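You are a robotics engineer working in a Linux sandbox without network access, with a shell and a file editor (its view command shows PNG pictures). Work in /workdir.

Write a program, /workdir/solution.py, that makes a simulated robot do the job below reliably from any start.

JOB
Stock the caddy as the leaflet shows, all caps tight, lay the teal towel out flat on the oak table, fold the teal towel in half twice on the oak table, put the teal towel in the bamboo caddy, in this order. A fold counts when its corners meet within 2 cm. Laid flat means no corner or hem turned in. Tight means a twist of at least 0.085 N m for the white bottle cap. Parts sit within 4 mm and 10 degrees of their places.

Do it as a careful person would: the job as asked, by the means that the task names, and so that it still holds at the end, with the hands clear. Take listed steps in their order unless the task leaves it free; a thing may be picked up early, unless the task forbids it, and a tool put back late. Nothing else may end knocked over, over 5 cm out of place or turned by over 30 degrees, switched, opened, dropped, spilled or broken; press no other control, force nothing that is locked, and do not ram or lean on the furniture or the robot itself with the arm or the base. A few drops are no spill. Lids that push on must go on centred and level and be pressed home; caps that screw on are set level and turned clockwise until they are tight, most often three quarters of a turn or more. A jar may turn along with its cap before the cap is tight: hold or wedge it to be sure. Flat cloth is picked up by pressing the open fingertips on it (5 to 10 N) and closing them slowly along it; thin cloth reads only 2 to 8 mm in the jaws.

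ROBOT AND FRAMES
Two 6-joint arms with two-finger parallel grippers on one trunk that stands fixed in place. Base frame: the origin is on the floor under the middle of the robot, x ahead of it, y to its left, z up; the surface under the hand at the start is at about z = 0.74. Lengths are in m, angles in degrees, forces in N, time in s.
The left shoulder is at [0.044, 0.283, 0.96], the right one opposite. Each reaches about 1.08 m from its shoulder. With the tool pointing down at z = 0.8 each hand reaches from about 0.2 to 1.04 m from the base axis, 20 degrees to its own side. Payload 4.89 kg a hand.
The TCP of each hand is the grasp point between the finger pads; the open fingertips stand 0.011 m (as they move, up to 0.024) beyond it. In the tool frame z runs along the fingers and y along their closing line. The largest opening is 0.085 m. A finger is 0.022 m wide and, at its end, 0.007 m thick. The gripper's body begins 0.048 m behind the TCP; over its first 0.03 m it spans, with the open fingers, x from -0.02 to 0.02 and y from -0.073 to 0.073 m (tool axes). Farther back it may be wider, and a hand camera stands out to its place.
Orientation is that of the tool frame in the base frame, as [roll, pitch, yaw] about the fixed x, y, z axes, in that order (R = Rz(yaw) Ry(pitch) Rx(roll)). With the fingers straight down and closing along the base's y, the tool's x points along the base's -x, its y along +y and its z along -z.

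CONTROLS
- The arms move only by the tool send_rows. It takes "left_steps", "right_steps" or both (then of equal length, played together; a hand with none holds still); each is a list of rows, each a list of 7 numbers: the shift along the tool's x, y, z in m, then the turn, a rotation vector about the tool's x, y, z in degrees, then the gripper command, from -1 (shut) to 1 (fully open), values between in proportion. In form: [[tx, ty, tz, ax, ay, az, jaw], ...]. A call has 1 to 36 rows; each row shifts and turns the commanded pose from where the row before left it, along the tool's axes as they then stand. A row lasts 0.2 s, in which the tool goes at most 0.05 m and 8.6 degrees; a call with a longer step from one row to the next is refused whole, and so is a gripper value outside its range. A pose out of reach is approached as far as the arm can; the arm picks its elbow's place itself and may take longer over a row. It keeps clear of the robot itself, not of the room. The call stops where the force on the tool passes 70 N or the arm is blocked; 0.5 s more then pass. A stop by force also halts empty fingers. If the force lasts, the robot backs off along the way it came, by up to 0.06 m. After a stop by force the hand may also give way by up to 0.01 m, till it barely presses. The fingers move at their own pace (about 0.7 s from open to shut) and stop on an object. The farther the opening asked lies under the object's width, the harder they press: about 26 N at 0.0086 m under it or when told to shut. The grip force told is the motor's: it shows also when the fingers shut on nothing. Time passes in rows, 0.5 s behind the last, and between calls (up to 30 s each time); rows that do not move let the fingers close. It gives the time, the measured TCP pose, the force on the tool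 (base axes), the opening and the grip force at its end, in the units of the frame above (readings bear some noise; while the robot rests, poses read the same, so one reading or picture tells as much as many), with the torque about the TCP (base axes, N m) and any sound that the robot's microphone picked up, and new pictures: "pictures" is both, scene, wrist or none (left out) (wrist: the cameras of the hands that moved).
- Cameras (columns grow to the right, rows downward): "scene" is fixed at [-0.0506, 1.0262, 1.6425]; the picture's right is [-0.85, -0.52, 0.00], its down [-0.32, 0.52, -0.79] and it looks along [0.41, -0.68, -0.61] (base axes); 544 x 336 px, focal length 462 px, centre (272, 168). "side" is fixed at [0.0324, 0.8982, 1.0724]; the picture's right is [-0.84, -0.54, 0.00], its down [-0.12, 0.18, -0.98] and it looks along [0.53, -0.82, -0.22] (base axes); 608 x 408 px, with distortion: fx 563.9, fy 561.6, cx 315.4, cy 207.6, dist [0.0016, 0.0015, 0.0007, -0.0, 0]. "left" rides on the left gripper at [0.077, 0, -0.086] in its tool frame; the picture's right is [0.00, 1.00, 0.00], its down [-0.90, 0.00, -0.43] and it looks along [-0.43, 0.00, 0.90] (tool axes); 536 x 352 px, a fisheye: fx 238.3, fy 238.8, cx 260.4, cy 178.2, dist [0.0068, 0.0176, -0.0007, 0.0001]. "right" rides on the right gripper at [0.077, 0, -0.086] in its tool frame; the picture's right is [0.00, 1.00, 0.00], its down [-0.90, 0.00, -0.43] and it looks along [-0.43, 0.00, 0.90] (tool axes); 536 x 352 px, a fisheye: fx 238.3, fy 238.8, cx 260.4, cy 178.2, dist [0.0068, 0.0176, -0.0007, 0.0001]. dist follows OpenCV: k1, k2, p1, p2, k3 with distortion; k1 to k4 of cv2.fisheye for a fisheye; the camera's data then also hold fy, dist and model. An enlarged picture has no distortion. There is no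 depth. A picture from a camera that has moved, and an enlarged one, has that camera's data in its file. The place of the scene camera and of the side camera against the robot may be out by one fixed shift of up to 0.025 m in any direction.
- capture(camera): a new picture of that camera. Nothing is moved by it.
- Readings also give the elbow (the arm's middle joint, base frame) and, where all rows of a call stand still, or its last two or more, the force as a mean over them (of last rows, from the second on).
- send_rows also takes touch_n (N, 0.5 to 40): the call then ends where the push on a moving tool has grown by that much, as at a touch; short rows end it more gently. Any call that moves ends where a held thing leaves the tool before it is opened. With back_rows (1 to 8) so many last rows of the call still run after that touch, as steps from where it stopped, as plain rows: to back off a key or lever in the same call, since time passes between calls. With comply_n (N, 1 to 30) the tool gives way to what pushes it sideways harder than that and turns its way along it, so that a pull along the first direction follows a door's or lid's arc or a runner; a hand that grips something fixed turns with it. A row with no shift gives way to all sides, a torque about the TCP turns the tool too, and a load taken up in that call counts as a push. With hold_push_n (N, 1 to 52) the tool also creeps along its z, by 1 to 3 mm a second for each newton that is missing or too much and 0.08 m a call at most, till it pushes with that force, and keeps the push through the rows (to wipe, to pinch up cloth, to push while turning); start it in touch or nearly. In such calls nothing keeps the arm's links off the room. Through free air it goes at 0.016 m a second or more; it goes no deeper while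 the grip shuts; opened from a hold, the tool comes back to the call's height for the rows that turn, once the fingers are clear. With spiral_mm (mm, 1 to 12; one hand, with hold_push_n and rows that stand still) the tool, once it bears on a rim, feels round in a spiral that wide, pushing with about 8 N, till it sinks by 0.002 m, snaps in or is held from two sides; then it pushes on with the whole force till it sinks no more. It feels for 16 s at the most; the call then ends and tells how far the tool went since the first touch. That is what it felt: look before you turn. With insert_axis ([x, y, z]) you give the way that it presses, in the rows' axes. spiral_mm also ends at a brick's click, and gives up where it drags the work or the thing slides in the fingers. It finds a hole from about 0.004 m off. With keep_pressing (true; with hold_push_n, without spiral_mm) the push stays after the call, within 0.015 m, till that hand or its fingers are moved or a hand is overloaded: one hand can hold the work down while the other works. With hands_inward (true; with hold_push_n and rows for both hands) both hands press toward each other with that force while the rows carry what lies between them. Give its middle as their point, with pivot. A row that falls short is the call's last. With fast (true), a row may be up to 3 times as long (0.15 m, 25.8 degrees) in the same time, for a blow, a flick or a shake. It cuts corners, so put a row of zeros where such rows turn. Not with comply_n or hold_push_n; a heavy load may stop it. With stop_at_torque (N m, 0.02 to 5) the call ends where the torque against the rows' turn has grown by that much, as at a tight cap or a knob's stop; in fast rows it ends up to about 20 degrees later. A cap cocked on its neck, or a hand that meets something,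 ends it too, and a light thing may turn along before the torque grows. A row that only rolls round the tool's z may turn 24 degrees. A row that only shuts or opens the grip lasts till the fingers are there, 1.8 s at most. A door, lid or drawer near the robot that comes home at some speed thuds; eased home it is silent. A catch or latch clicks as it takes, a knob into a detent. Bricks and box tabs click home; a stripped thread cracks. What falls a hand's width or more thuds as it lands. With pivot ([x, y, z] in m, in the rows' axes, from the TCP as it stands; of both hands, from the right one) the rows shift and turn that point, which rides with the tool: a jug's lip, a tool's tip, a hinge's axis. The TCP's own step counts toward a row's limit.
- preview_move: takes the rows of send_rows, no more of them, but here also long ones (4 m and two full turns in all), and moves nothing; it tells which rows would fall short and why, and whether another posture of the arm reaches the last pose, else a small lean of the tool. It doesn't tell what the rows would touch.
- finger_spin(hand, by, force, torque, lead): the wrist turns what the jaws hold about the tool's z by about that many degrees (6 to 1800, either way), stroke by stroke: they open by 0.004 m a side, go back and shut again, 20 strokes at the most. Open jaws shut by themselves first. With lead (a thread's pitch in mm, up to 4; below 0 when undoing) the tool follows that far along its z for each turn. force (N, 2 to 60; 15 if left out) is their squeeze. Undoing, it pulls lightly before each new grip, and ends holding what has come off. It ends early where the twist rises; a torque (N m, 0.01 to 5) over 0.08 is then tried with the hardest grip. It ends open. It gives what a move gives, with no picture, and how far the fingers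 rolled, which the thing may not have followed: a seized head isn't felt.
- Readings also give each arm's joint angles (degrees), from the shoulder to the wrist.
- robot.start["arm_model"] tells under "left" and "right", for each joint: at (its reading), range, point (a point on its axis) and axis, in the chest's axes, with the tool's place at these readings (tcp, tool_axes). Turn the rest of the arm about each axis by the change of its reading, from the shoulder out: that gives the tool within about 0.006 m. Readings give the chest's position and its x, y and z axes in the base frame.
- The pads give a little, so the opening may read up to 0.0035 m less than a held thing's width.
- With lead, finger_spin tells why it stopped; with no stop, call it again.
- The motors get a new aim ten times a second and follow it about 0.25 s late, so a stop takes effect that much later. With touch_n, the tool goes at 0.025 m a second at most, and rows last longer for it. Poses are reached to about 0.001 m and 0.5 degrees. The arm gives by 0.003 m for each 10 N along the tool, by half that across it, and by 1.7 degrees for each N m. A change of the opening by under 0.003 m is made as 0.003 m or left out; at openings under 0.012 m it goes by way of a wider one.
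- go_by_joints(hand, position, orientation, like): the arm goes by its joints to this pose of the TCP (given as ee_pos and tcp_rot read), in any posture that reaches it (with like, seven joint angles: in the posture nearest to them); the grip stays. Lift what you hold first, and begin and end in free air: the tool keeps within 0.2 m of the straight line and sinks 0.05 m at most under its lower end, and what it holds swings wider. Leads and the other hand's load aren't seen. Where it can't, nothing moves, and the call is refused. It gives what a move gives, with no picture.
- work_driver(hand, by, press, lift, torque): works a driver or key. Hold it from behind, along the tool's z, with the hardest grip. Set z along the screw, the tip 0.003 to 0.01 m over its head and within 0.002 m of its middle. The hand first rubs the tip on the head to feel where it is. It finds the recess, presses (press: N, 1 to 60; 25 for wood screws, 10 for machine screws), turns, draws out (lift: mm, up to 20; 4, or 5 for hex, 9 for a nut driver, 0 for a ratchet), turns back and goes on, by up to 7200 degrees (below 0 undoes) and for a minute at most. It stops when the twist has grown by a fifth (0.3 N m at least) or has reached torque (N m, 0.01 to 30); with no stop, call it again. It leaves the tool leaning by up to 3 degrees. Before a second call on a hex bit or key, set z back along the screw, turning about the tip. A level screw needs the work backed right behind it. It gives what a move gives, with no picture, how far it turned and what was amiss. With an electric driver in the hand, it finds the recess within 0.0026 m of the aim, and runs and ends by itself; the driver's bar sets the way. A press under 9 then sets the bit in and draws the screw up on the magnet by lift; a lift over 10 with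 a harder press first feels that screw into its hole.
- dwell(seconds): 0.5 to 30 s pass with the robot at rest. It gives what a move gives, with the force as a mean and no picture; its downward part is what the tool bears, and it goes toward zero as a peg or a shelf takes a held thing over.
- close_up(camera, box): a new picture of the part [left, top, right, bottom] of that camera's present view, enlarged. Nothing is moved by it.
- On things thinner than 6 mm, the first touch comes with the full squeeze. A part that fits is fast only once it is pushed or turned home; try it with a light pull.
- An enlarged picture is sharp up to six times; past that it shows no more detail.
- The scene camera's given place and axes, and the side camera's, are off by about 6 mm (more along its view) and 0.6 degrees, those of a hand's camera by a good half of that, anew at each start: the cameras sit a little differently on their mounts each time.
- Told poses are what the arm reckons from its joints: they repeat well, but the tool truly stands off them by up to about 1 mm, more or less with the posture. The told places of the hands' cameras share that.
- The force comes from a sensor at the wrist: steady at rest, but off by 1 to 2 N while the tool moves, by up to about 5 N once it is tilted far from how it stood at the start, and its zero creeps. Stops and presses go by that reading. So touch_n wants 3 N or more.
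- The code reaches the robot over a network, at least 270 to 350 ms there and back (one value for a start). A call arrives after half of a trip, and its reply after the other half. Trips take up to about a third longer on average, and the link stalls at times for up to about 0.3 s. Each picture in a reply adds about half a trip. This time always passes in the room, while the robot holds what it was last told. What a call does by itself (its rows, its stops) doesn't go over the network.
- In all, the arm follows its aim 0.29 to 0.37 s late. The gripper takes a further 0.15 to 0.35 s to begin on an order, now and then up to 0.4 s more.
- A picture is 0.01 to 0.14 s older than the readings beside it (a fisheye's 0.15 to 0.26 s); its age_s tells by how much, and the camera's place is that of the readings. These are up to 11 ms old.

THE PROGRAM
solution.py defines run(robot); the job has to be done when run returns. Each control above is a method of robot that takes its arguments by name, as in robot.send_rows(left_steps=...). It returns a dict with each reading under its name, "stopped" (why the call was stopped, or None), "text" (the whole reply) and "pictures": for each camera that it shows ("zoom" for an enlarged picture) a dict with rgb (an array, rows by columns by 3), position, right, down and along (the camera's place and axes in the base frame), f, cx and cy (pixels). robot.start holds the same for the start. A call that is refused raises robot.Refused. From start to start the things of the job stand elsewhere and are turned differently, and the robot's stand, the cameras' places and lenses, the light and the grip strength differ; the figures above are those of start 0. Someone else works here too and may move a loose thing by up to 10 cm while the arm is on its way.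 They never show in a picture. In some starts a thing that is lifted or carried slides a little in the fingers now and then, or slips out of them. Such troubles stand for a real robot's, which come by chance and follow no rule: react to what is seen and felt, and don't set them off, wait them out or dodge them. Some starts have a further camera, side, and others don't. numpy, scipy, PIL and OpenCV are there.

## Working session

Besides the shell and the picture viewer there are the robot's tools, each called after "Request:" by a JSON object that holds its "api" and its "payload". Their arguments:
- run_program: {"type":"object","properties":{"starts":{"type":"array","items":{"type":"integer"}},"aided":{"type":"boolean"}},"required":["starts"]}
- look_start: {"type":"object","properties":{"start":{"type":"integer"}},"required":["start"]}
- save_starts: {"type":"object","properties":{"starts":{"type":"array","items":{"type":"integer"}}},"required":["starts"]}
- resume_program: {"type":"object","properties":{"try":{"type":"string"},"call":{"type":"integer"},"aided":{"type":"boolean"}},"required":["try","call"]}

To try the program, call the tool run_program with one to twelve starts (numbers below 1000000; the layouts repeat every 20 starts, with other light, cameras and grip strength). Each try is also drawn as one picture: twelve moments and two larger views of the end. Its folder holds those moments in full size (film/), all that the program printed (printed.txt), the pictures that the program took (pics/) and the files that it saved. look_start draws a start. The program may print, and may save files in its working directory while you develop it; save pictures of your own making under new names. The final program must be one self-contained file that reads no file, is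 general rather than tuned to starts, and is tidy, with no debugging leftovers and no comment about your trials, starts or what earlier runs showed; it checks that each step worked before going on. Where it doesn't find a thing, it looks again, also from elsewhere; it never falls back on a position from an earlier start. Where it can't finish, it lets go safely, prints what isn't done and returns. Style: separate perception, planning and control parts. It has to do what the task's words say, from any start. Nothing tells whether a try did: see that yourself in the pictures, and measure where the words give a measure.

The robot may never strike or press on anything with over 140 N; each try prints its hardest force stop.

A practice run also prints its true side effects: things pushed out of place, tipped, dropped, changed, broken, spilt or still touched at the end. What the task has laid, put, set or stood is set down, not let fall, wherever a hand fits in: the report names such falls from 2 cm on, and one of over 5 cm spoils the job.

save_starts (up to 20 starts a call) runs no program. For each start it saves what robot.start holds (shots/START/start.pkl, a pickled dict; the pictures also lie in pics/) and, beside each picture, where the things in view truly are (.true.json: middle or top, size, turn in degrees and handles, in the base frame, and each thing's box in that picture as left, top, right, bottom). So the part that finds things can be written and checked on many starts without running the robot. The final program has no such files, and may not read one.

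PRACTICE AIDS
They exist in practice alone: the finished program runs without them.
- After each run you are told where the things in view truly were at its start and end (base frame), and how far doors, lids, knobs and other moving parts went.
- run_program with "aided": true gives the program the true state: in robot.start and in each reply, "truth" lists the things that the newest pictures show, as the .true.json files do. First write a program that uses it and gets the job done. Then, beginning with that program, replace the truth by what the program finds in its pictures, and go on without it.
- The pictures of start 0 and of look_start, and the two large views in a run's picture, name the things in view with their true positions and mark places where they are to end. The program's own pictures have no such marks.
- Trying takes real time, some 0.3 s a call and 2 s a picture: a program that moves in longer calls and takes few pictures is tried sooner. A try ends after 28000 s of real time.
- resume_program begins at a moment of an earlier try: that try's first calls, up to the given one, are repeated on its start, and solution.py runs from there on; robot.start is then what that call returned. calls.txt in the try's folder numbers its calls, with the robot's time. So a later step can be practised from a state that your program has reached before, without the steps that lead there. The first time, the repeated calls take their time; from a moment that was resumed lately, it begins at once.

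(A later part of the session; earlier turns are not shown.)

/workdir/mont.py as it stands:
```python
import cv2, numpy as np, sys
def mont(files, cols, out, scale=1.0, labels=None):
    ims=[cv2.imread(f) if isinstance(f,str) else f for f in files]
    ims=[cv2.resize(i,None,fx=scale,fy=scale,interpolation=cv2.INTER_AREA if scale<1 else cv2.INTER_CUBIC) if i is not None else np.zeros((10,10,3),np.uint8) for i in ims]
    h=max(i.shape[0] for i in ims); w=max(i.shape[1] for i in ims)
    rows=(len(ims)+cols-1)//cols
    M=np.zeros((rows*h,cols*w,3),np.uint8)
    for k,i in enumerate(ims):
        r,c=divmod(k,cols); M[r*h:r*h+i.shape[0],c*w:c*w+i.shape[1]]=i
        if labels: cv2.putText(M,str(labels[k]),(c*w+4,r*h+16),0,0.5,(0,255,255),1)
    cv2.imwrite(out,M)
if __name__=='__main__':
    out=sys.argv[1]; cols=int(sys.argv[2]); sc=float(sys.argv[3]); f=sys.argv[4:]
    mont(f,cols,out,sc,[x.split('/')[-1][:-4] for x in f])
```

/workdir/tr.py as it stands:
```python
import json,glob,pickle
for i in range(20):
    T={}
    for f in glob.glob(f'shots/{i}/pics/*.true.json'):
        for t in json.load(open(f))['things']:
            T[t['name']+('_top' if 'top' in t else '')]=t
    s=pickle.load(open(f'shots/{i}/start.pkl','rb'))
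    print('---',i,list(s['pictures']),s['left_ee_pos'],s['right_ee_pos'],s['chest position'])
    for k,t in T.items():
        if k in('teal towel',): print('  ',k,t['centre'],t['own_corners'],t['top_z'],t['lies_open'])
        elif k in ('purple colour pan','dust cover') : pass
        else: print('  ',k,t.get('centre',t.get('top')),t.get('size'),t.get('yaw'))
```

View /workdir/v/a.png

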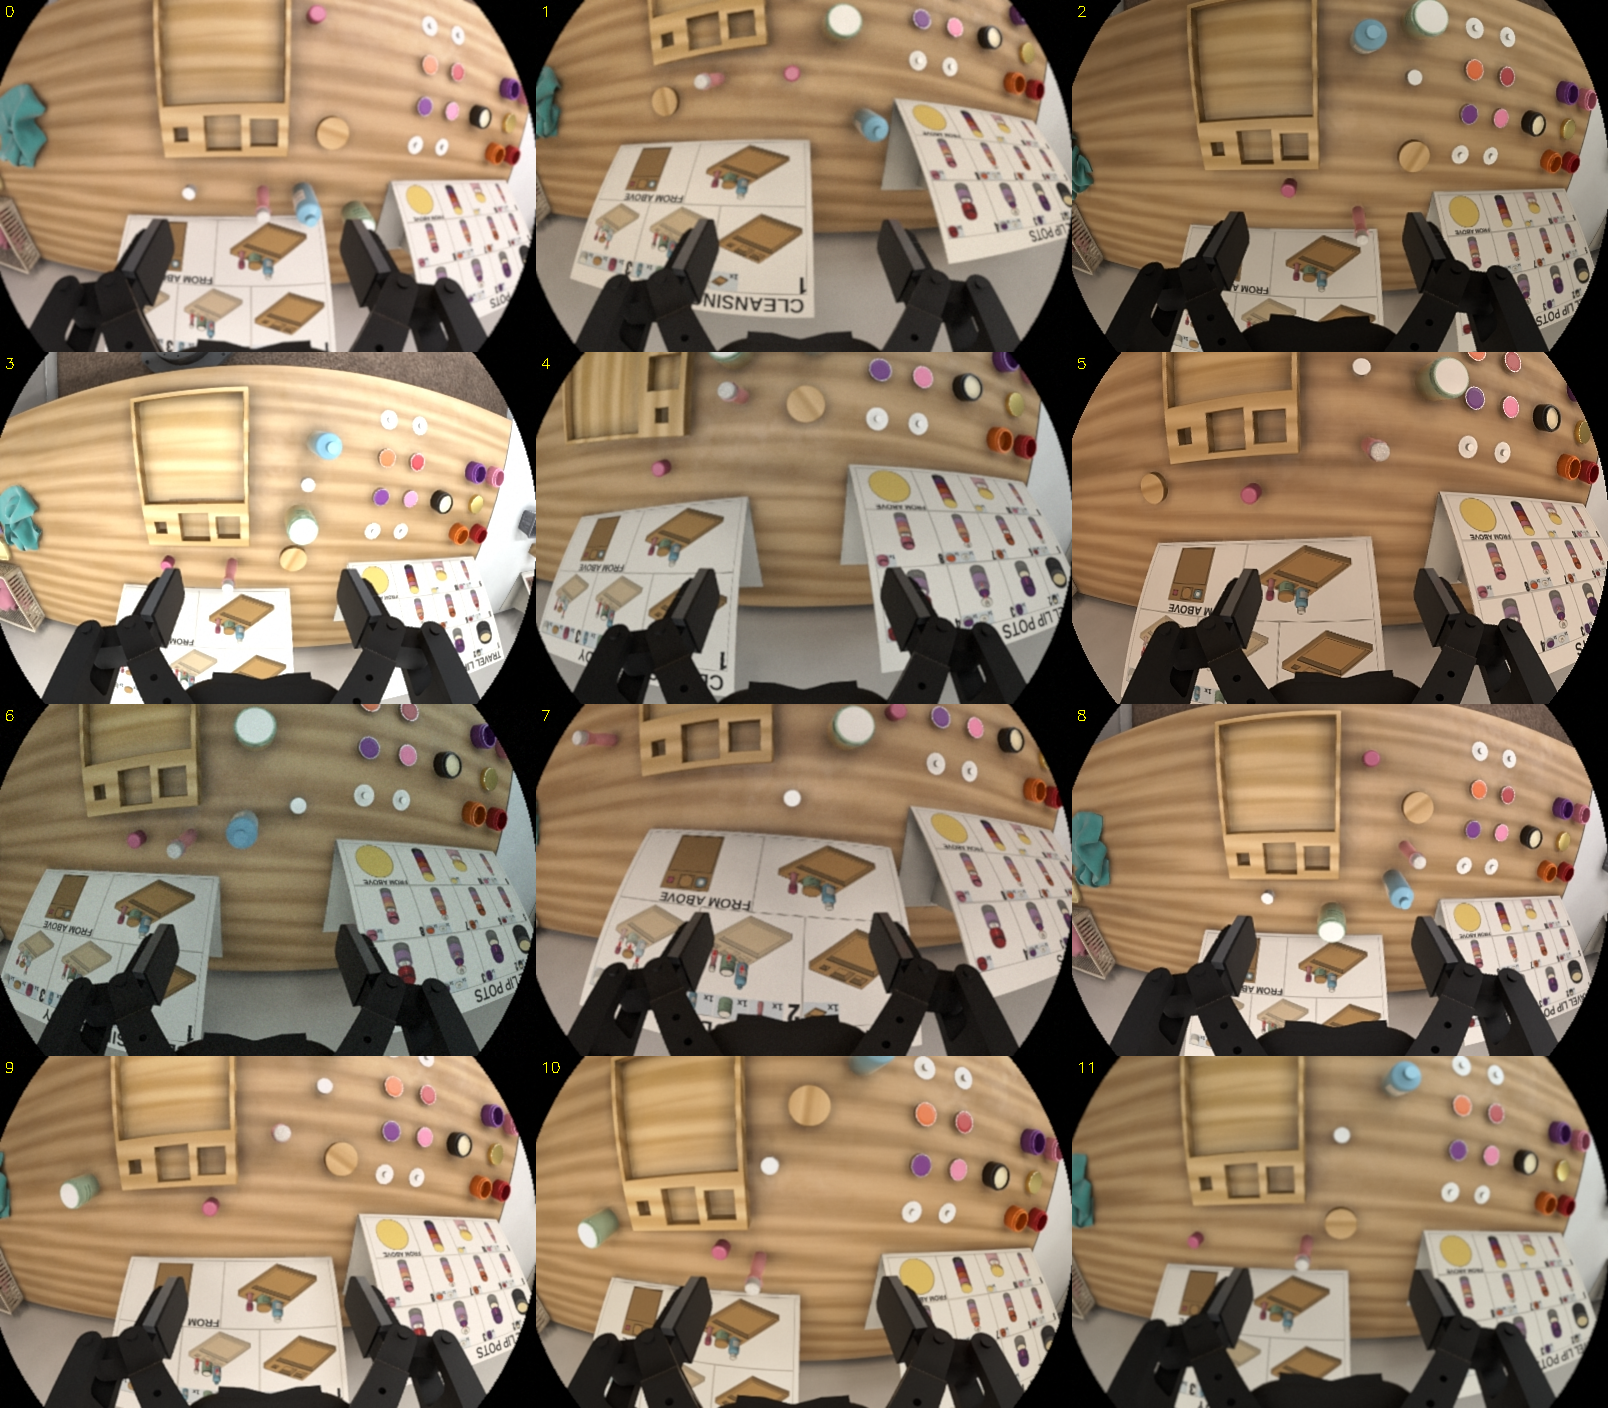

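View /workdir/v/b.png

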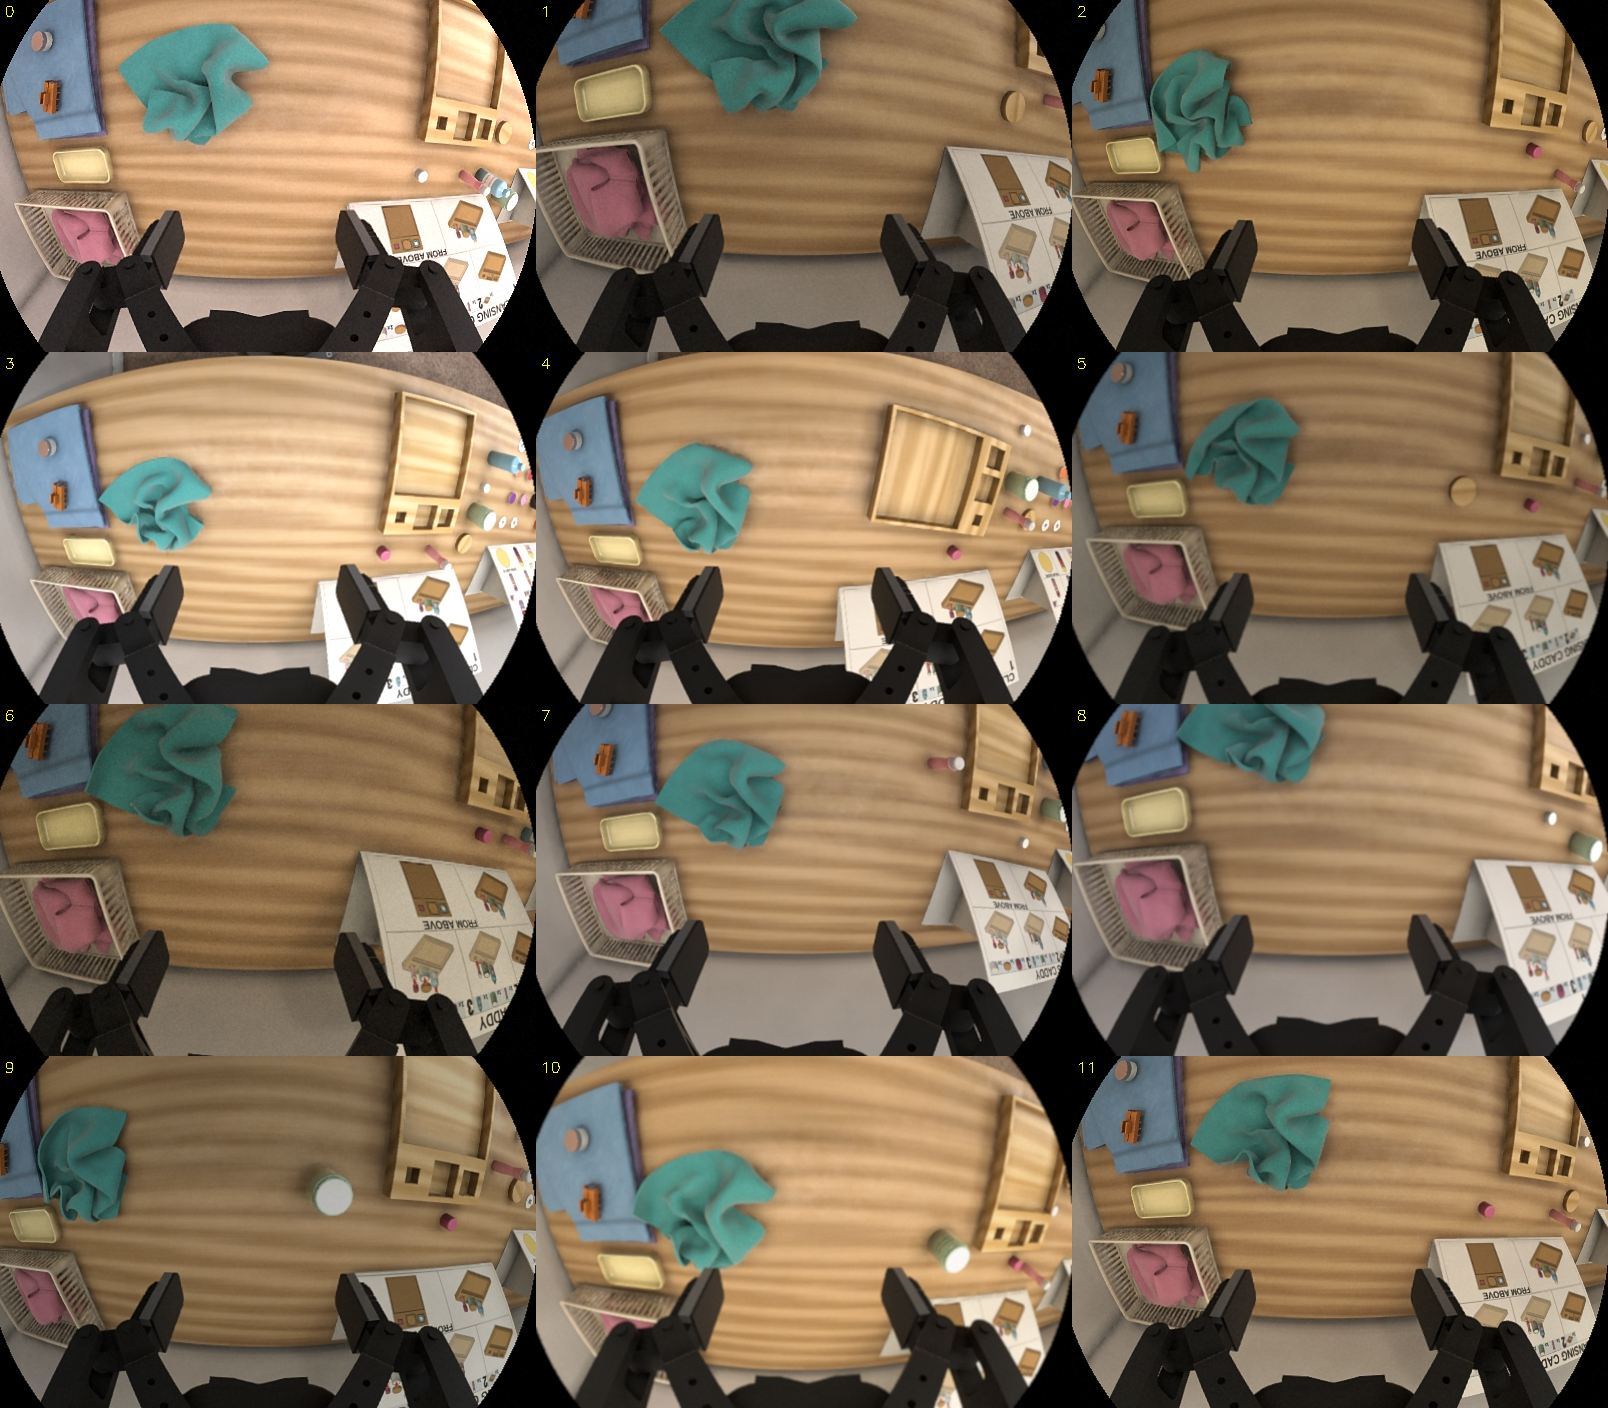

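```bash
cd /workdir; python3 tr.py | tail -n +130 | grep -v "colour pan"; python3 -c "
from mont import *
mont([f'shots/{i}/pics/000_left.png' for i in range(12,20)]+[f'shots/{i}/pics/000_right.png' for i in range(12,20)],4,'v/a.png',0.8,list(range(12,20))*2)
"
```

```text
   oak table_top [0.588, 0.13, 0.74] [1.81, 0.68] -90.0
   bamboo caddy_top [0.388, 0.275, 0.75] [0.194, 0.194] -90.0
   leaflet [0.82, 0.349, 0.873] [0.42, 0.193, 0.265] -90.0
   bamboo caddy [0.428, 0.275, 0.756] [0.21, 0.29, 0.032] -90.0
--- 10 ['scene', 'right', 'left', 'side'] [0.6538, 0.2996, 1.0095] [0.6084, -0.3264, 0.9995] [0.0001, -0.0001, 0.9599]
   micellar water bottle [0.477, 0.394, 0.791] [0.042, 0.042, 0.102] -102.0
   cotton pad jar [0.715, -0.066, 0.773] [0.056, 0.056, 0.066] -40.0
   face brush [0.787, 0.24, 0.787] [0.026, 0.026, 0.094] 161.0
   white bottle cap [0.631, 0.264, 0.749] [0.025, 0.025, 0.018] 10.0
   bamboo jar lid [0.547, 0.319, 0.747] [0.058, 0.058, 0.014] -6.0
   brush cover [0.766, 0.177, 0.753] [0.028, 0.027, 0.027] -117.0
   teal towel [0.674, -0.472, 0.761] [[0.691, -0.408, 0.743], [0.709, -0.527, 0.743], [0.641, -0.581, 0.796], [0.631, -0.369, 0.743]] 0.801 0.35
   oak table_top [0.738, -0.02, 0.74] [1.81, 0.68] -90.0
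   bamboo caddy_top [0.538, 0.125, 0.75] [0.194, 0.194] -90.0
   bamboo caddy [0.578, 0.125, 0.756] [0.21, 0.29, 0.032] -90.0
--- 11 ['scene', 'right', 'left', 'side'] [0.6268, 0.2733, 1.0536] [0.6905, -0.3151, 1.061] [-0.0, 0.0, 0.9599]
   micellar water bottle [0.474, 0.37, 0.791] [0.042, 0.042, 0.102] 86.0
   cotton pad jar [0.372, 0.32, 0.773] [0.056, 0.056, 0.066] -80.0
   face brush [0.755, 0.229, 0.787] [0.026, 0.026, 0.094] 85.0
   white bottle cap [0.563, 0.289, 0.749] [0.025, 0.025, 0.018] 32.0
   bamboo jar lid [0.717, 0.291, 0.747] [0.058, 0.058, 0.014] -88.0
   brush cover [0.752, -0.004, 0.753] [0.028, 0.027, 0.027] 151.0
   teal towel [0.633, -0.411, 0.758] [[0.645, -0.332, 0.743], [0.68, -0.452, 0.742], [0.623, -0.578, 0.744], [0.536, -0.317, 0.743]] 0.803 0.41
   oak table_top [0.688, -0.02, 0.74] [1.81, 0.68] -90.0
   bamboo caddy_top [0.488, 0.125, 0.75] [0.194, 0.194] -90.0
   bamboo caddy [0.528, 0.125, 0.756] [0.21, 0.29, 0.032] -90.0
   leaflet [0.916, 0.098, 0.873] [0.42, 0.193, 0.265] -90.0
--- 12 ['scene', 'right', 'left', 'side'] [0.5537, 0.5187, 1.0593] [0.5489, -0.1131, 0.9892] [0.0001, -0.0001, 0.9602]
   micellar water bottle [0.43, 0.517, 0.791] [0.042, 0.042, 0.102] 133.0
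   cotton pad jar [0.286, 0.494, 0.773] [0.056, 0.056, 0.066] 103.0
   face brush [0.353, 0.486, 0.787] [0.026, 0.026, 0.094] -170.0
   white bottle cap [0.605, 0.467, 0.749] [0.025, 0.025, 0.018] -53.0
   bamboo jar lid [0.601, 0.276, 0.747] [0.058, 0.058, 0.014] 114.0
   brush cover [0.508, 0.451, 0.753] [0.028, 0.027, 0.027] -149.0
   teal towel [0.49, -0.3, 0.758] [[0.51, -0.215, 0.743], [0.539, -0.342, 0.742], [0.477, -0.433, 0.785], [0.399, -0.198, 0.743]] 0.797 0.4
   oak table_top [0.538, 0.13, 0.74] [1.81, 0.68] -90.0
   bamboo caddy_top [0.338, 0.275, 0.75] [0.194, 0.194] -90.0
   leaflet [0.767, 0.247, 0.873] [0.42, 0.193, 0.265] -87.0
--- 13 ['scene', 'right', 'left', 'side'] [0.6409, 0.4065, 1.0322] [0.546, -0.1256, 1.041] [0.0, -0.0001, 0.9598]
   micellar water bottle [0.375, 0.412, 0.791] [0.042, 0.042, 0.102] -90.0
   cotton pad jar [0.524, 0.446, 0.773] [0.056, 0.056, 0.066] -149.0
   face brush [0.66, 0.207, 0.787] [0.026, 0.026, 0.094] -68.0
   white bottle cap [0.715, 0.348, 0.749] [0.025, 0.025, 0.018] -73.0
   bamboo jar lid [0.685, 0.417, 0.747] [0.058, 0.058, 0.014] 91.0
   brush cover [0.727, 0.283, 0.753] [0.028, 0.027, 0.027] 7.0
   teal towel [0.599, -0.371, 0.759] [[0.597, -0.296, 0.743], [0.652, -0.407, 0.742], [0.651, -0.484, 0.782], [0.472, -0.309, 0.744]] 0.798 0.37
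   oak table_top [0.638, 0.08, 0.74] [1.81, 0.68] -90.0
   bamboo caddy_top [0.438, 0.225, 0.75] [0.194, 0.194] -90.0
   leaflet [0.86, 0.273, 0.873] [0.42, 0.193, 0.265] -91.0
   bamboo caddy [0.478, 0.225, 0.756] [0.21, 0.29, 0.032] -90.0
--- 14 ['scene', 'right', 'left', 'side'] [0.5878, 0.1806, 1.0423] [0.7162, -0.3241, 1.0037] [-0.0, -0.0001, 0.96]
   micellar water bottle [0.379, 0.349, 0.791] [0.042, 0.042, 0.102] 95.0
   cotton pad jar [0.282, 0.269, 0.773] [0.056, 0.056, 0.066] 152.0
   face brush [0.611, 0.207, 0.787] [0.026, 0.026, 0.094] -147.0
   white bottle cap [0.292, 0.395, 0.749] [0.025, 0.025, 0.018] 94.0
   bamboo jar lid [0.508, 0.289, 0.747] [0.058, 0.058, 0.014] 109.0
   brush cover [0.609, 0.079, 0.753] [0.028, 0.027, 0.027] -39.0
   teal towel [0.465, -0.381, 0.759] [[0.486, -0.31, 0.743], [0.504, -0.431, 0.743], [0.421, -0.526, 0.744], [0.418, -0.265, 0.743]] 0.802 0.38
   oak table_top [0.538, -0.02, 0.74] [1.81, 0.68] -90.0
   bamboo caddy_top [0.431, 0.007, 0.75] [0.194, 0.194] 16.0
   leaflet [0.767, 0.12, 0.873] [0.42, 0.193, 0.265] -90.0
   bamboo caddy [0.42, 0.046, 0.756] [0.21, 0.29, 0.032] 16.0
--- 15 ['scene', 'right', 'left', 'side'] [0.5228, 0.2023, 1.0595] [0.6253, -0.2809, 1.0226] [0.0, 0.0002, 0.96]
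   micellar water bottle [0.344, 0.355, 0.791] [0.042, 0.042, 0.102] 87.0
   cotton pad jar [0.586, 0.43, 0.773] [0.056, 0.056, 0.066] 80.0
   face brush [0.656, 0.234, 0.787] [0.026, 0.026, 0.094] 137.0
   white bottle cap [0.465, 0.397, 0.749] [0.025, 0.025, 0.018] 44.0
   bamboo jar lid [0.653, 0.322, 0.747] [0.058, 0.058, 0.014] 17.0
   brush cover [0.582, 0.327, 0.753] [0.028, 0.027, 0.027] -1.0
   teal towel [0.551, -0.411, 0.761] [[0.591, -0.33, 0.743], [0.6, -0.451, 0.743], [0.568, -0.542, 0.792], [0.451, -0.325, 0.743]] 0.807 0.36
   oak table_top [0.588, 0.03, 0.74] [1.81, 0.68] -90.0
   bamboo caddy_top [0.388, 0.175, 0.75] [0.194, 0.194] -90.0
   bamboo caddy [0.428, 0.175, 0.756] [0.21, 0.29, 0.032] -90.0
   leaflet [0.811, 0.18, 0.873] [0.42, 0.193, 0.265] -92.0
   yellow dish [0.623, -0.62, 0.751] [0.16, 0.075, 0.022] -90.0
   hair claw [0.468, -0.63, 0.792] [0.06, 0.028, 0.04] -20.0
--- 16 ['scene', 'right', 'left', 'side'] [0.5982, 0.2625, 1.0341] [0.5822, -0.2267, 1.066] [0.0001, -0.0, 0.96]
   micellar water bottle [0.365, 0.393, 0.791] [0.042, 0.042, 0.102] -43.0
   cotton pad jar [0.574, 0.368, 0.773] [0.056, 0.056, 0.066] 98.0
   face brush [0.553, 0.283, 0.787] [0.026, 0.026, 0.094] -174.0
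   white bottle cap [0.444, 0.283, 0.749] [0.025, 0.025, 0.018] 5.0
   bamboo jar lid [0.628, 0.152, 0.747] [0.058, 0.058, 0.014] 105.0
   brush cover [0.469, 0.335, 0.753] [0.028, 0.027, 0.027] -158.0
   teal towel [0.567, -0.451, 0.758] [[0.582, -0.363, 0.743], [0.614, -0.49, 0.742], [0.572, -0.587, 0.782], [0.477, -0.356, 0.743]] 0.8 0.39
   oak table_top [0.588, -0.02, 0.74] [1.81, 0.68] -90.0
   bamboo caddy_top [0.388, 0.125, 0.75] [0.194, 0.194] -90.0
   bamboo caddy [0.428, 0.125, 0.756] [0.21, 0.29, 0.032] -90.0
   leaflet [0.812, 0.064, 0.873] [0.42, 0.193, 0.265] -92.0
--- 17 ['scene', 'right', 'left', 'side'] [0.5404, 0.149, 1.0937] [0.5369, -0.2528, 0.9976] [-0.0002, -0.0001, 0.9598]
   micellar water bottle [0.257, 0.282, 0.791] [0.042, 0.042, 0.102] 112.0
   cotton pad jar [0.365, 0.334, 0.773] [0.056, 0.056, 0.066] 167.0
   face brush [0.621, 0.024, 0.787] [0.026, 0.026, 0.094] -167.0
   white bottle cap [0.614, 0.223, 0.749] [0.025, 0.025, 0.018] 100.0
   bamboo jar lid [0.606, 0.364, 0.747] [0.058, 0.058, 0.014] 9.0
   brush cover [0.612, 0.087, 0.753] [0.028, 0.027, 0.027] -84.0
   teal towel [0.463, -0.459, 0.759] [[0.498, -0.397, 0.743], [0.487, -0.521, 0.742], [0.44, -0.585, 0.776], [0.422, -0.372, 0.743]] 0.794 0.38
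   oak table_top [0.538, -0.02, 0.74] [1.81, 0.68] -90.0
   bamboo caddy_top [0.433, 0.007, 0.75] [0.194, 0.194] 8.0
   leaflet [0.767, 0.12, 0.873] [0.42, 0.193, 0.265] -90.0
   bamboo caddy [0.427, 0.047, 0.756] [0.21, 0.29, 0.032] 8.0
--- 18 ['scene', 'right', 'left', 'side'] [0.6556, 0.4164, 1.0609] [0.5886, -0.2318, 1.0144] [-0.0, 0.0, 0.9602]
   micellar water bottle [0.407, 0.377, 0.791] [0.042, 0.042, 0.102] -91.0
   cotton pad jar [0.54, 0.512, 0.773] [0.056, 0.056, 0.066] -172.0
   face brush [0.66, 0.055, 0.787] [0.026, 0.026, 0.094] 75.0
   white bottle cap [0.328, 0.431, 0.749] [0.025, 0.025, 0.018] 76.0
   bamboo jar lid [0.534, 0.404, 0.747] [0.058, 0.058, 0.014] -107.0
   brush cover [0.661, 0.369, 0.753] [0.028, 0.027, 0.027] -18.0
   teal towel [0.627, -0.331, 0.759] [[0.651, -0.245, 0.743], [0.668, -0.375, 0.743], [0.604, -0.476, 0.776], [0.591, -0.246, 0.743]] 0.795 0.36
   oak table_top [0.638, 0.08, 0.74] [1.81, 0.68] -90.0
   bamboo caddy_top [0.438, 0.225, 0.75] [0.194, 0.194] -90.0
   leaflet [0.864, 0.228, 0.873] [0.42, 0.193, 0.265] -90.0
   bamboo caddy [0.478, 0.225, 0.756] [0.21, 0.29, 0.032] -90.0
   hair claw [0.518, -0.58, 0.792] [0.06, 0.028, 0.04] -20.0
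--- 19 ['scene', 'right', 'left', 'side'] [0.634, 0.2763, 1.0724] [0.6252, -0.2743, 1.062] [0.0, -0.0, 0.9599]
   micellar water bottle [0.303, 0.336, 0.791] [0.042, 0.042, 0.102] 69.0
   cotton pad jar [0.597, 0.365, 0.773] [0.056, 0.056, 0.066] 28.0
   face brush [0.663, 0.206, 0.787] [0.026, 0.026, 0.094] -130.0
   white bottle cap [0.346, 0.413, 0.749] [0.025, 0.025, 0.018] -25.0
   bamboo jar lid [0.473, 0.365, 0.747] [0.058, 0.058, 0.014] 118.0
   brush cover [0.657, 0.269, 0.753] [0.028, 0.027, 0.027] -37.0
   teal towel [0.551, -0.383, 0.76] [[0.572, -0.296, 0.743], [0.595, -0.427, 0.742], [0.55, -0.436, 0.779], [0.476, -0.276, 0.743]] 0.796 0.35
   oak table_top [0.588, 0.08, 0.74] [1.81, 0.68] -90.0
   bamboo caddy_top [0.501, 0.099, 0.75] [0.194, 0.194] 10.0
   leaflet [0.817, 0.22, 0.873] [0.42, 0.193, 0.265] -90.0
   bamboo caddy [0.494, 0.138, 0.756] [0.21, 0.29, 0.032] 10.0
   yellow dish [0.623, -0.57, 0.751] [0.16, 0.075, 0.022] -90.0
   hair claw [0.468, -0.58, 0.792] [0.06, 0.028, 0.04] -20.0
```

View /workdir/v/a.png

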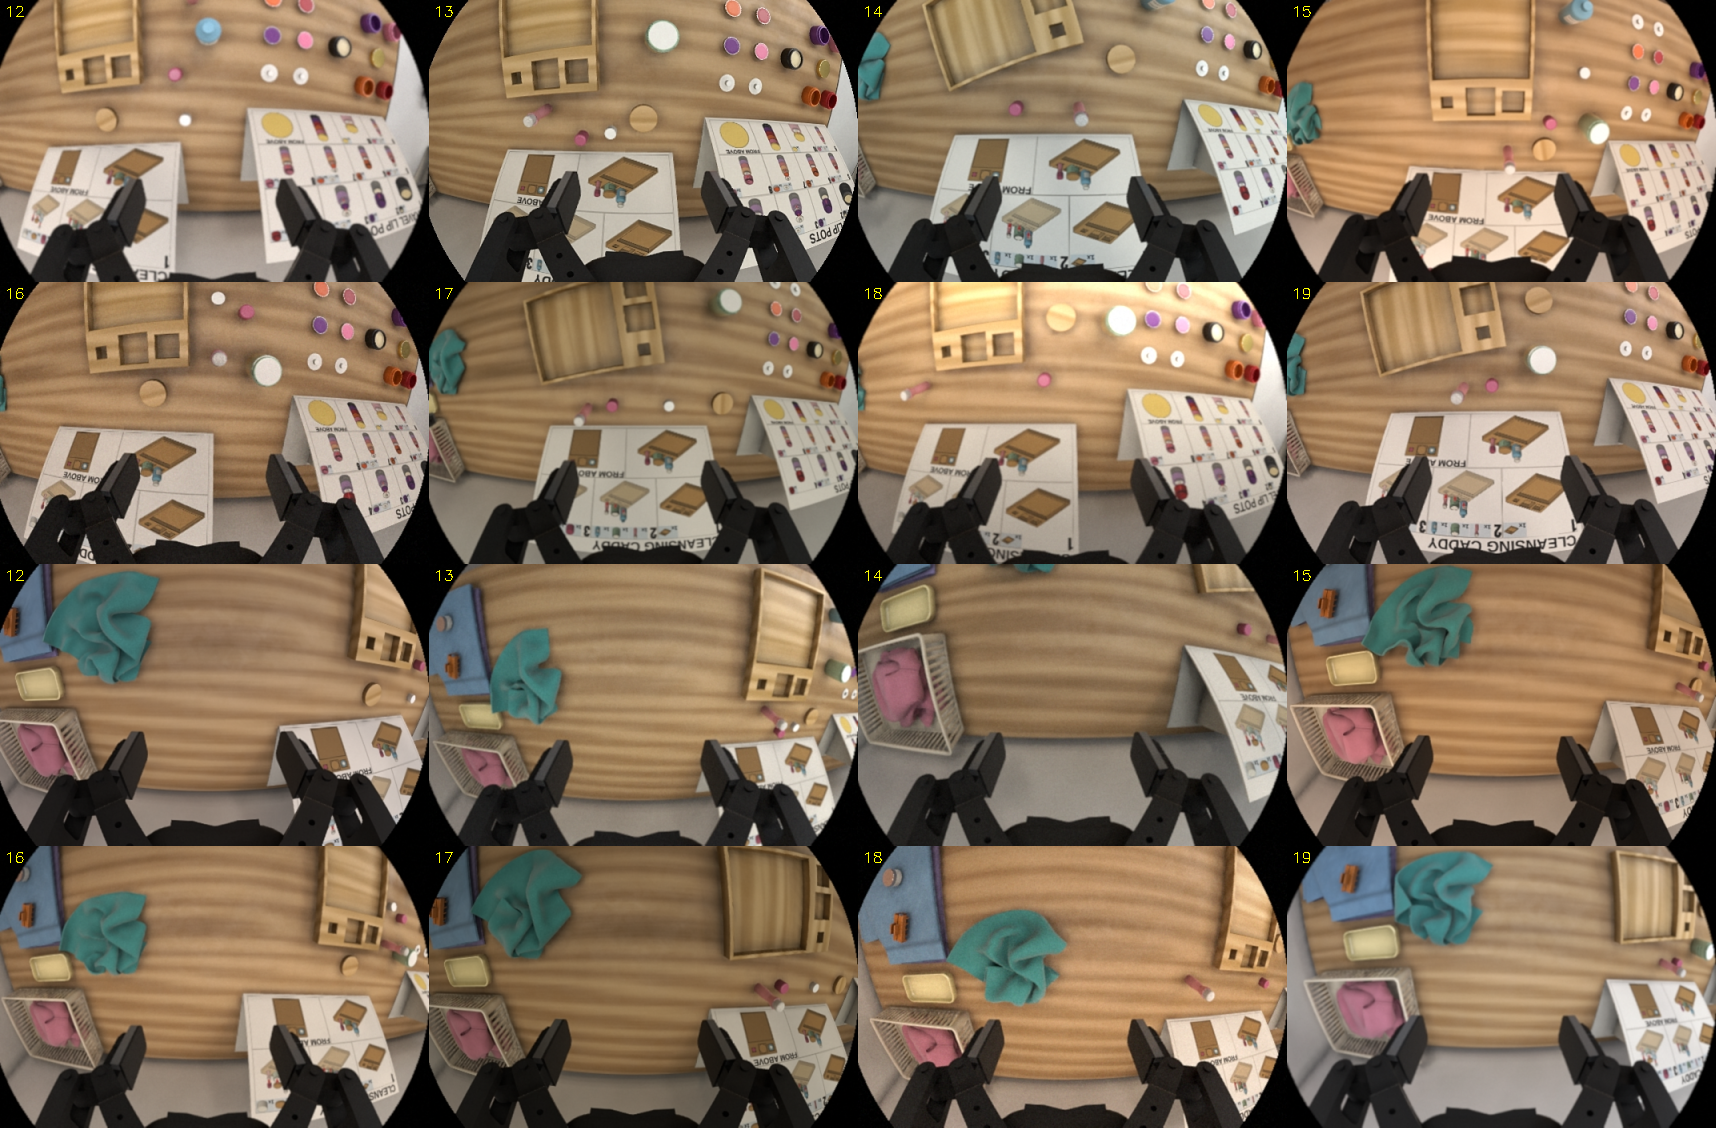

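```bash
cd /workdir; mkdir -p dev; cat > solution.py <<'E'
import numpy as np, cv2, time, pickle
from scipy.spatial.transform import Rotation as Rot
def rpy(r): return Rot.from_euler('xyz', r, degrees=True).as_matrix()
def down(yaw=0, pitch=0):
    return Rot.from_euler('z',yaw,degrees=True).as_matrix()@Rot.from_euler('y',pitch,degrees=True).as_matrix()@np.diag([-1.,1,-1])
def run(robot):
    st=robot.start
    t0=time.time()
    print(st.keys())
    def go(h,p,R,jaw=1):
        nonlocal st
        P=np.array(st[h+'_ee_pos']);R0=rpy(st[h+'_tcp_rot'])
        rv=Rot.from_matrix(R0.T@R).as_rotvec(degrees=True)
        n=int(max(np.linalg.norm(p-P)/0.045,np.linalg.norm(rv)/8))+1
        rows=[]
        for i in range(n):
            Ri=R0@Rot.from_rotvec(rv*i/n,degrees=True).as_matrix()
            rows.append([*(Ri.T@(p-P)/n),*(rv/n),jaw])
        st=robot.send_rows(**{h+'_steps':[list(map(float,r)) for r in rows]})
        print(st['text'], p, time.time()-t0)
    r=robot.close_up(camera='side',box=[60,110,300,300]); print(r['text'], {k:(v if k!='rgb' else v.shape) for k,v in r['pictures']['zoom'].items()})
    r=robot.close_up(camera='side',box=[70,115,170,200])
    r=robot.close_up(camera='side',box=[145,115,265,200])
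    r=robot.close_up(camera='side',box=[110,185,290,300])
    go('left',np.array([0.62,0.15,1.02]),down(0,-35))
    r=robot.capture(camera='left'); print(r['text'])
    r=robot.close_up(camera='left',box=[130,40,400,220]);print(r['text'], {k:(v if k!='rgb' else v.shape) for k,v in r['pictures']['zoom'].items()})
    go('left',np.array([0.60,0.25,0.90]),down(0,0))
    r=robot.capture(camera='left')
    r=robot.close_up(camera='left',box=[130,40,400,220])
    r=robot.close_up(camera='side',box=[80,220,260,340])
    r=robot.close_up(camera='side',box=[160,220,240,280])
    r=robot.close_up(camera='side',box=[240,240,400,360])
    print(time.time()-t0)
E
```

```text
(no output)
```

Request:
{"api": "run_program", "payload": {"starts": [0], "aided": true}}

```text
start 0: the program ran to its end; ended at 9 s after 13 calls; force stops 0; side effects: none; picture: runs/002_start0/film.png
truly, at the start (base frame, m): micellar water bottle middle [0.655, 0.315, 0.791], turned -21.0 degrees; cotton pad jar middle [0.704, 0.429, 0.773], turned -92.0 degrees; face brush middle [0.652, 0.24, 0.787], turned -131.0 degrees; white bottle cap middle [0.651, 0.1, 0.749], turned -39.0 degrees; bamboo jar lid middle [0.537, 0.36, 0.747], turned -105.0 degrees; brush cover middle [0.341, 0.321, 0.753], turned -180.0 degrees; teal towel middle [0.502, -0.344, 0.758], its own corners [[0.534, -0.282, 0.743], [0.533, -0.4, 0.743], [0.441, -0.49, 0.743], [0.466, -0.247, 0.743]], 40% lying open; oak table top [0.588, 0.03, 0.74], turned -90.0 degrees; bamboo caddy top [0.388, 0.175, 0.75], turned -90.0 degrees; bamboo caddy middle [0.428, 0.175, 0.756], turned -90.0 degrees; leaflet middle [0.807, 0.152, 0.873], turned -89.0 degrees; purple colour pan middle [0.473, 0.545, 0.745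], turned -90.0 degrees; dust cover middle [0.553, 0.545, 0.745], turned -90.0 degrees
truly, at the end (base frame, m): micellar water bottle middle [0.655, 0.315, 0.791], turned -21.0 degrees; cotton pad jar middle [0.704, 0.429, 0.773], turned -92.0 degrees; face brush middle [0.652, 0.24, 0.787], turned -131.0 degrees; white bottle cap middle [0.651, 0.1, 0.749], turned -39.0 degrees; bamboo jar lid middle [0.537, 0.36, 0.747], turned -105.0 degrees; brush cover middle [0.341, 0.321, 0.753], turned -180.0 degrees; teal towel middle [0.502, -0.344, 0.758], its own corners [[0.534, -0.282, 0.743], [0.533, -0.4, 0.743], [0.441, -0.49, 0.743], [0.466, -0.247, 0.743]], 40% lying open; oak table top [0.588, 0.03, 0.74], turned -90.0 degrees; bamboo caddy top [0.388, 0.175, 0.75], turned -90.0 degrees; bamboo caddy middle [0.428, 0.175, 0.756], turned -90.0 degrees; leaflet middle [0.807, 0.152, 0.873], turned -89.0 degrees; dust cover middle [0.553, 0.545, 0.745], turned -90.0 degrees; purple colour pan middle [0.473, 0.545, 0.745], turned -90.0 degrees; orange colour pan middle [0.393, 0.545, 0.745], turned -90.0 degrees; dust cover middle [0.553, 0.62, 0.745], turned -90.0 degrees; pink colour pan middle [0.473, 0.62, 0.745], turned -90.0 degrees
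_joint angles', 'left_elbow', 'right_ee_pos', 'right_tcp_rot', 'right_ft_force', 'right_wrist_torque', 'right_grip_width', 'right_gripper_force', 'right_joint angles', 'right_elbow', 'chest position', 'chest axes', 'truth', 'pictures', 'arm_model'])
2.15 times; it has an f, cx and cy of its own {'position': array([0.0324, 0.8982, 1.0724]), 'right': array([-0.8427, -0.5384,  0.    ]), 'down': array([-0.1173,  0.1837, -0.976 ]), 'along': array([ 0.5254, -0.8225, -0.218 ]), 'f': 1210.7, 'cx': 594.5, 'cy': 210.5, 'age_s': 0.028, 'rgb': (410, 608, 3)}
t: 3.8
left_ee_pos: [0.6195, 0.1495, 1.0204]
left_tcp_rot: [-180.0, 35.0, -179.9]
left_ft_force: [-0.7, -0.5, 0.6]
left_wrist_torque: [0.09, -0.06, 0.04]
left_grip_width: 0.0851
left_gripper_force: 0.0
left_joint angles: [17.2, 9.7, 0.0, 113.7, 157.1, 99.9, 14.4]
left_elbow: [0.1261, 0.392, 1.379]
right_ee_pos: [0.5478, -0.2382, 1.0468]
right_tcp_rot: [-179.9, 0.0, 179.9]
right_ft_force: [-0.1, 0.3, 0.0]
right_wrist_torque: [-0.04, -0.02, -0.01]
right_grip_width: 0.0851
right_gripper_force: 0.2
right_joint angles: [5.6, 3.1, 0.0, 101.0, 104.1, 90.1, 5.6]
right_elbow: [0.082, -0.4108, 1.3841]
left joints allow a turn about the tool's z of: [190.0, -160.0]
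chest position: [-0.0, -0.0, 0.9601]
chest axes: [[1.0, -0.0001, 0.0001], [0.0001, 1.0, 0.0], [-0.0001, 0.0, 1.0]] [0.62 0.15 1.02] 8.573923587799072
taken
1.56 times; it has an f, cx and cy of its own {'position': array([0.5062, 0.1472, 1.0466]), 'right': array([-0.0015,  1.    , -0.0028]), 'down': array([0.492 , 0.0032, 0.8706]), 'along': array([ 8.706e-01, -1.000e-04, -4.920e-01]), 'f': 371.4, 'cx': 256.3, 'cy': 368.9, 'age_s': 0.162, 'rgb': (536, 536, 3)}
t: 6.5
left_ee_pos: [0.6005, 0.2495, 0.8994]
left_tcp_rot: [-179.8, 0.0, 179.7]
left_ft_force: [0.6, -0.1, 0.1]
left_wrist_torque: [0.02, 0.06, 0.0]
left_grip_width: 0.0851
left_gripper_force: 0.0
left_joint angles: [3.7, 17.6, 0.0, 107.2, 124.9, 89.8, 3.4]
left_elbow: [0.187, 0.4049, 1.3651]
right_ee_pos: [0.548, -0.2381, 1.0467]
right_tcp_rot: [-179.9, 0.0, 179.9]
right_ft_force: [0.4, 0.3, 0.5]
right_wrist_torque: [-0.04, 0.06, 0.0]
right_grip_width: 0.0851
right_gripper_force: 0.1
right_joint angles: [5.6, 3.1, 0.0, 101.0, 104.1, 90.1, 5.6]
right_elbow: [0.082, -0.4108, 1.3841]
left joints allow a turn about the tool's z of: [170.0, -170.0]
chest position: [0.0001, 0.0001, 0.9601]
chest axes: [[1.0, 0.0, -0.0001], [0.0, 1.0, 0.0], [0.0001, 0.0, 1.0]] [0.6  0.25 0.9 ] 15.426808834075928
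22.652388334274292
```

```bash
cd /workdir; ls -R runs/002_start0; cat runs/002_start0/calls.txt; python3 mont.py v/a.png 3 1 runs/002_start0/pics/*zoom*.png
```

```text
runs/002_start0:
calls.txt
film
film.png
pics
printed.txt
solution.py

runs/002_start0/film:
00_0s.png
01_0s.png
02_0s.png
03_7s.png
04_7s.png
05_7s.png
06_7s.png
07_7s.png
08_7s.png
09_9s.png
10_9s.png
11_9s.png

runs/002_start0/pics:
000_left.json
000_left.png
000_right.json
000_right.png
000_scene.json
000_scene.png
000_side.json
000_side.png
001_zoom.json
001_zoom.png
002_zoom.json
002_zoom.png
003_zoom.json
003_zoom.png
004_zoom.json
004_zoom.png
006_left.json
006_left.png
007_zoom.json
007_zoom.png
010_left.json
010_left.png
011_zoom.json
011_zoom.png
012_zoom.json
012_zoom.png
013_zoom.json
013_zoom.png
014_zoom.json
014_zoom.png
1 0.2 s close_up
2 0.6 s close_up
3 1.1 s close_up
4 1.5 s close_up
5 3.8 s send_rows
6 4.0 s capture
7 4.5 s close_up
8 6.5 s send_rows
9 6.8 s capture
10 7.2 s close_up
11 7.7 s close_up
12 8.1 s close_up
13 8.5 s close_up
```

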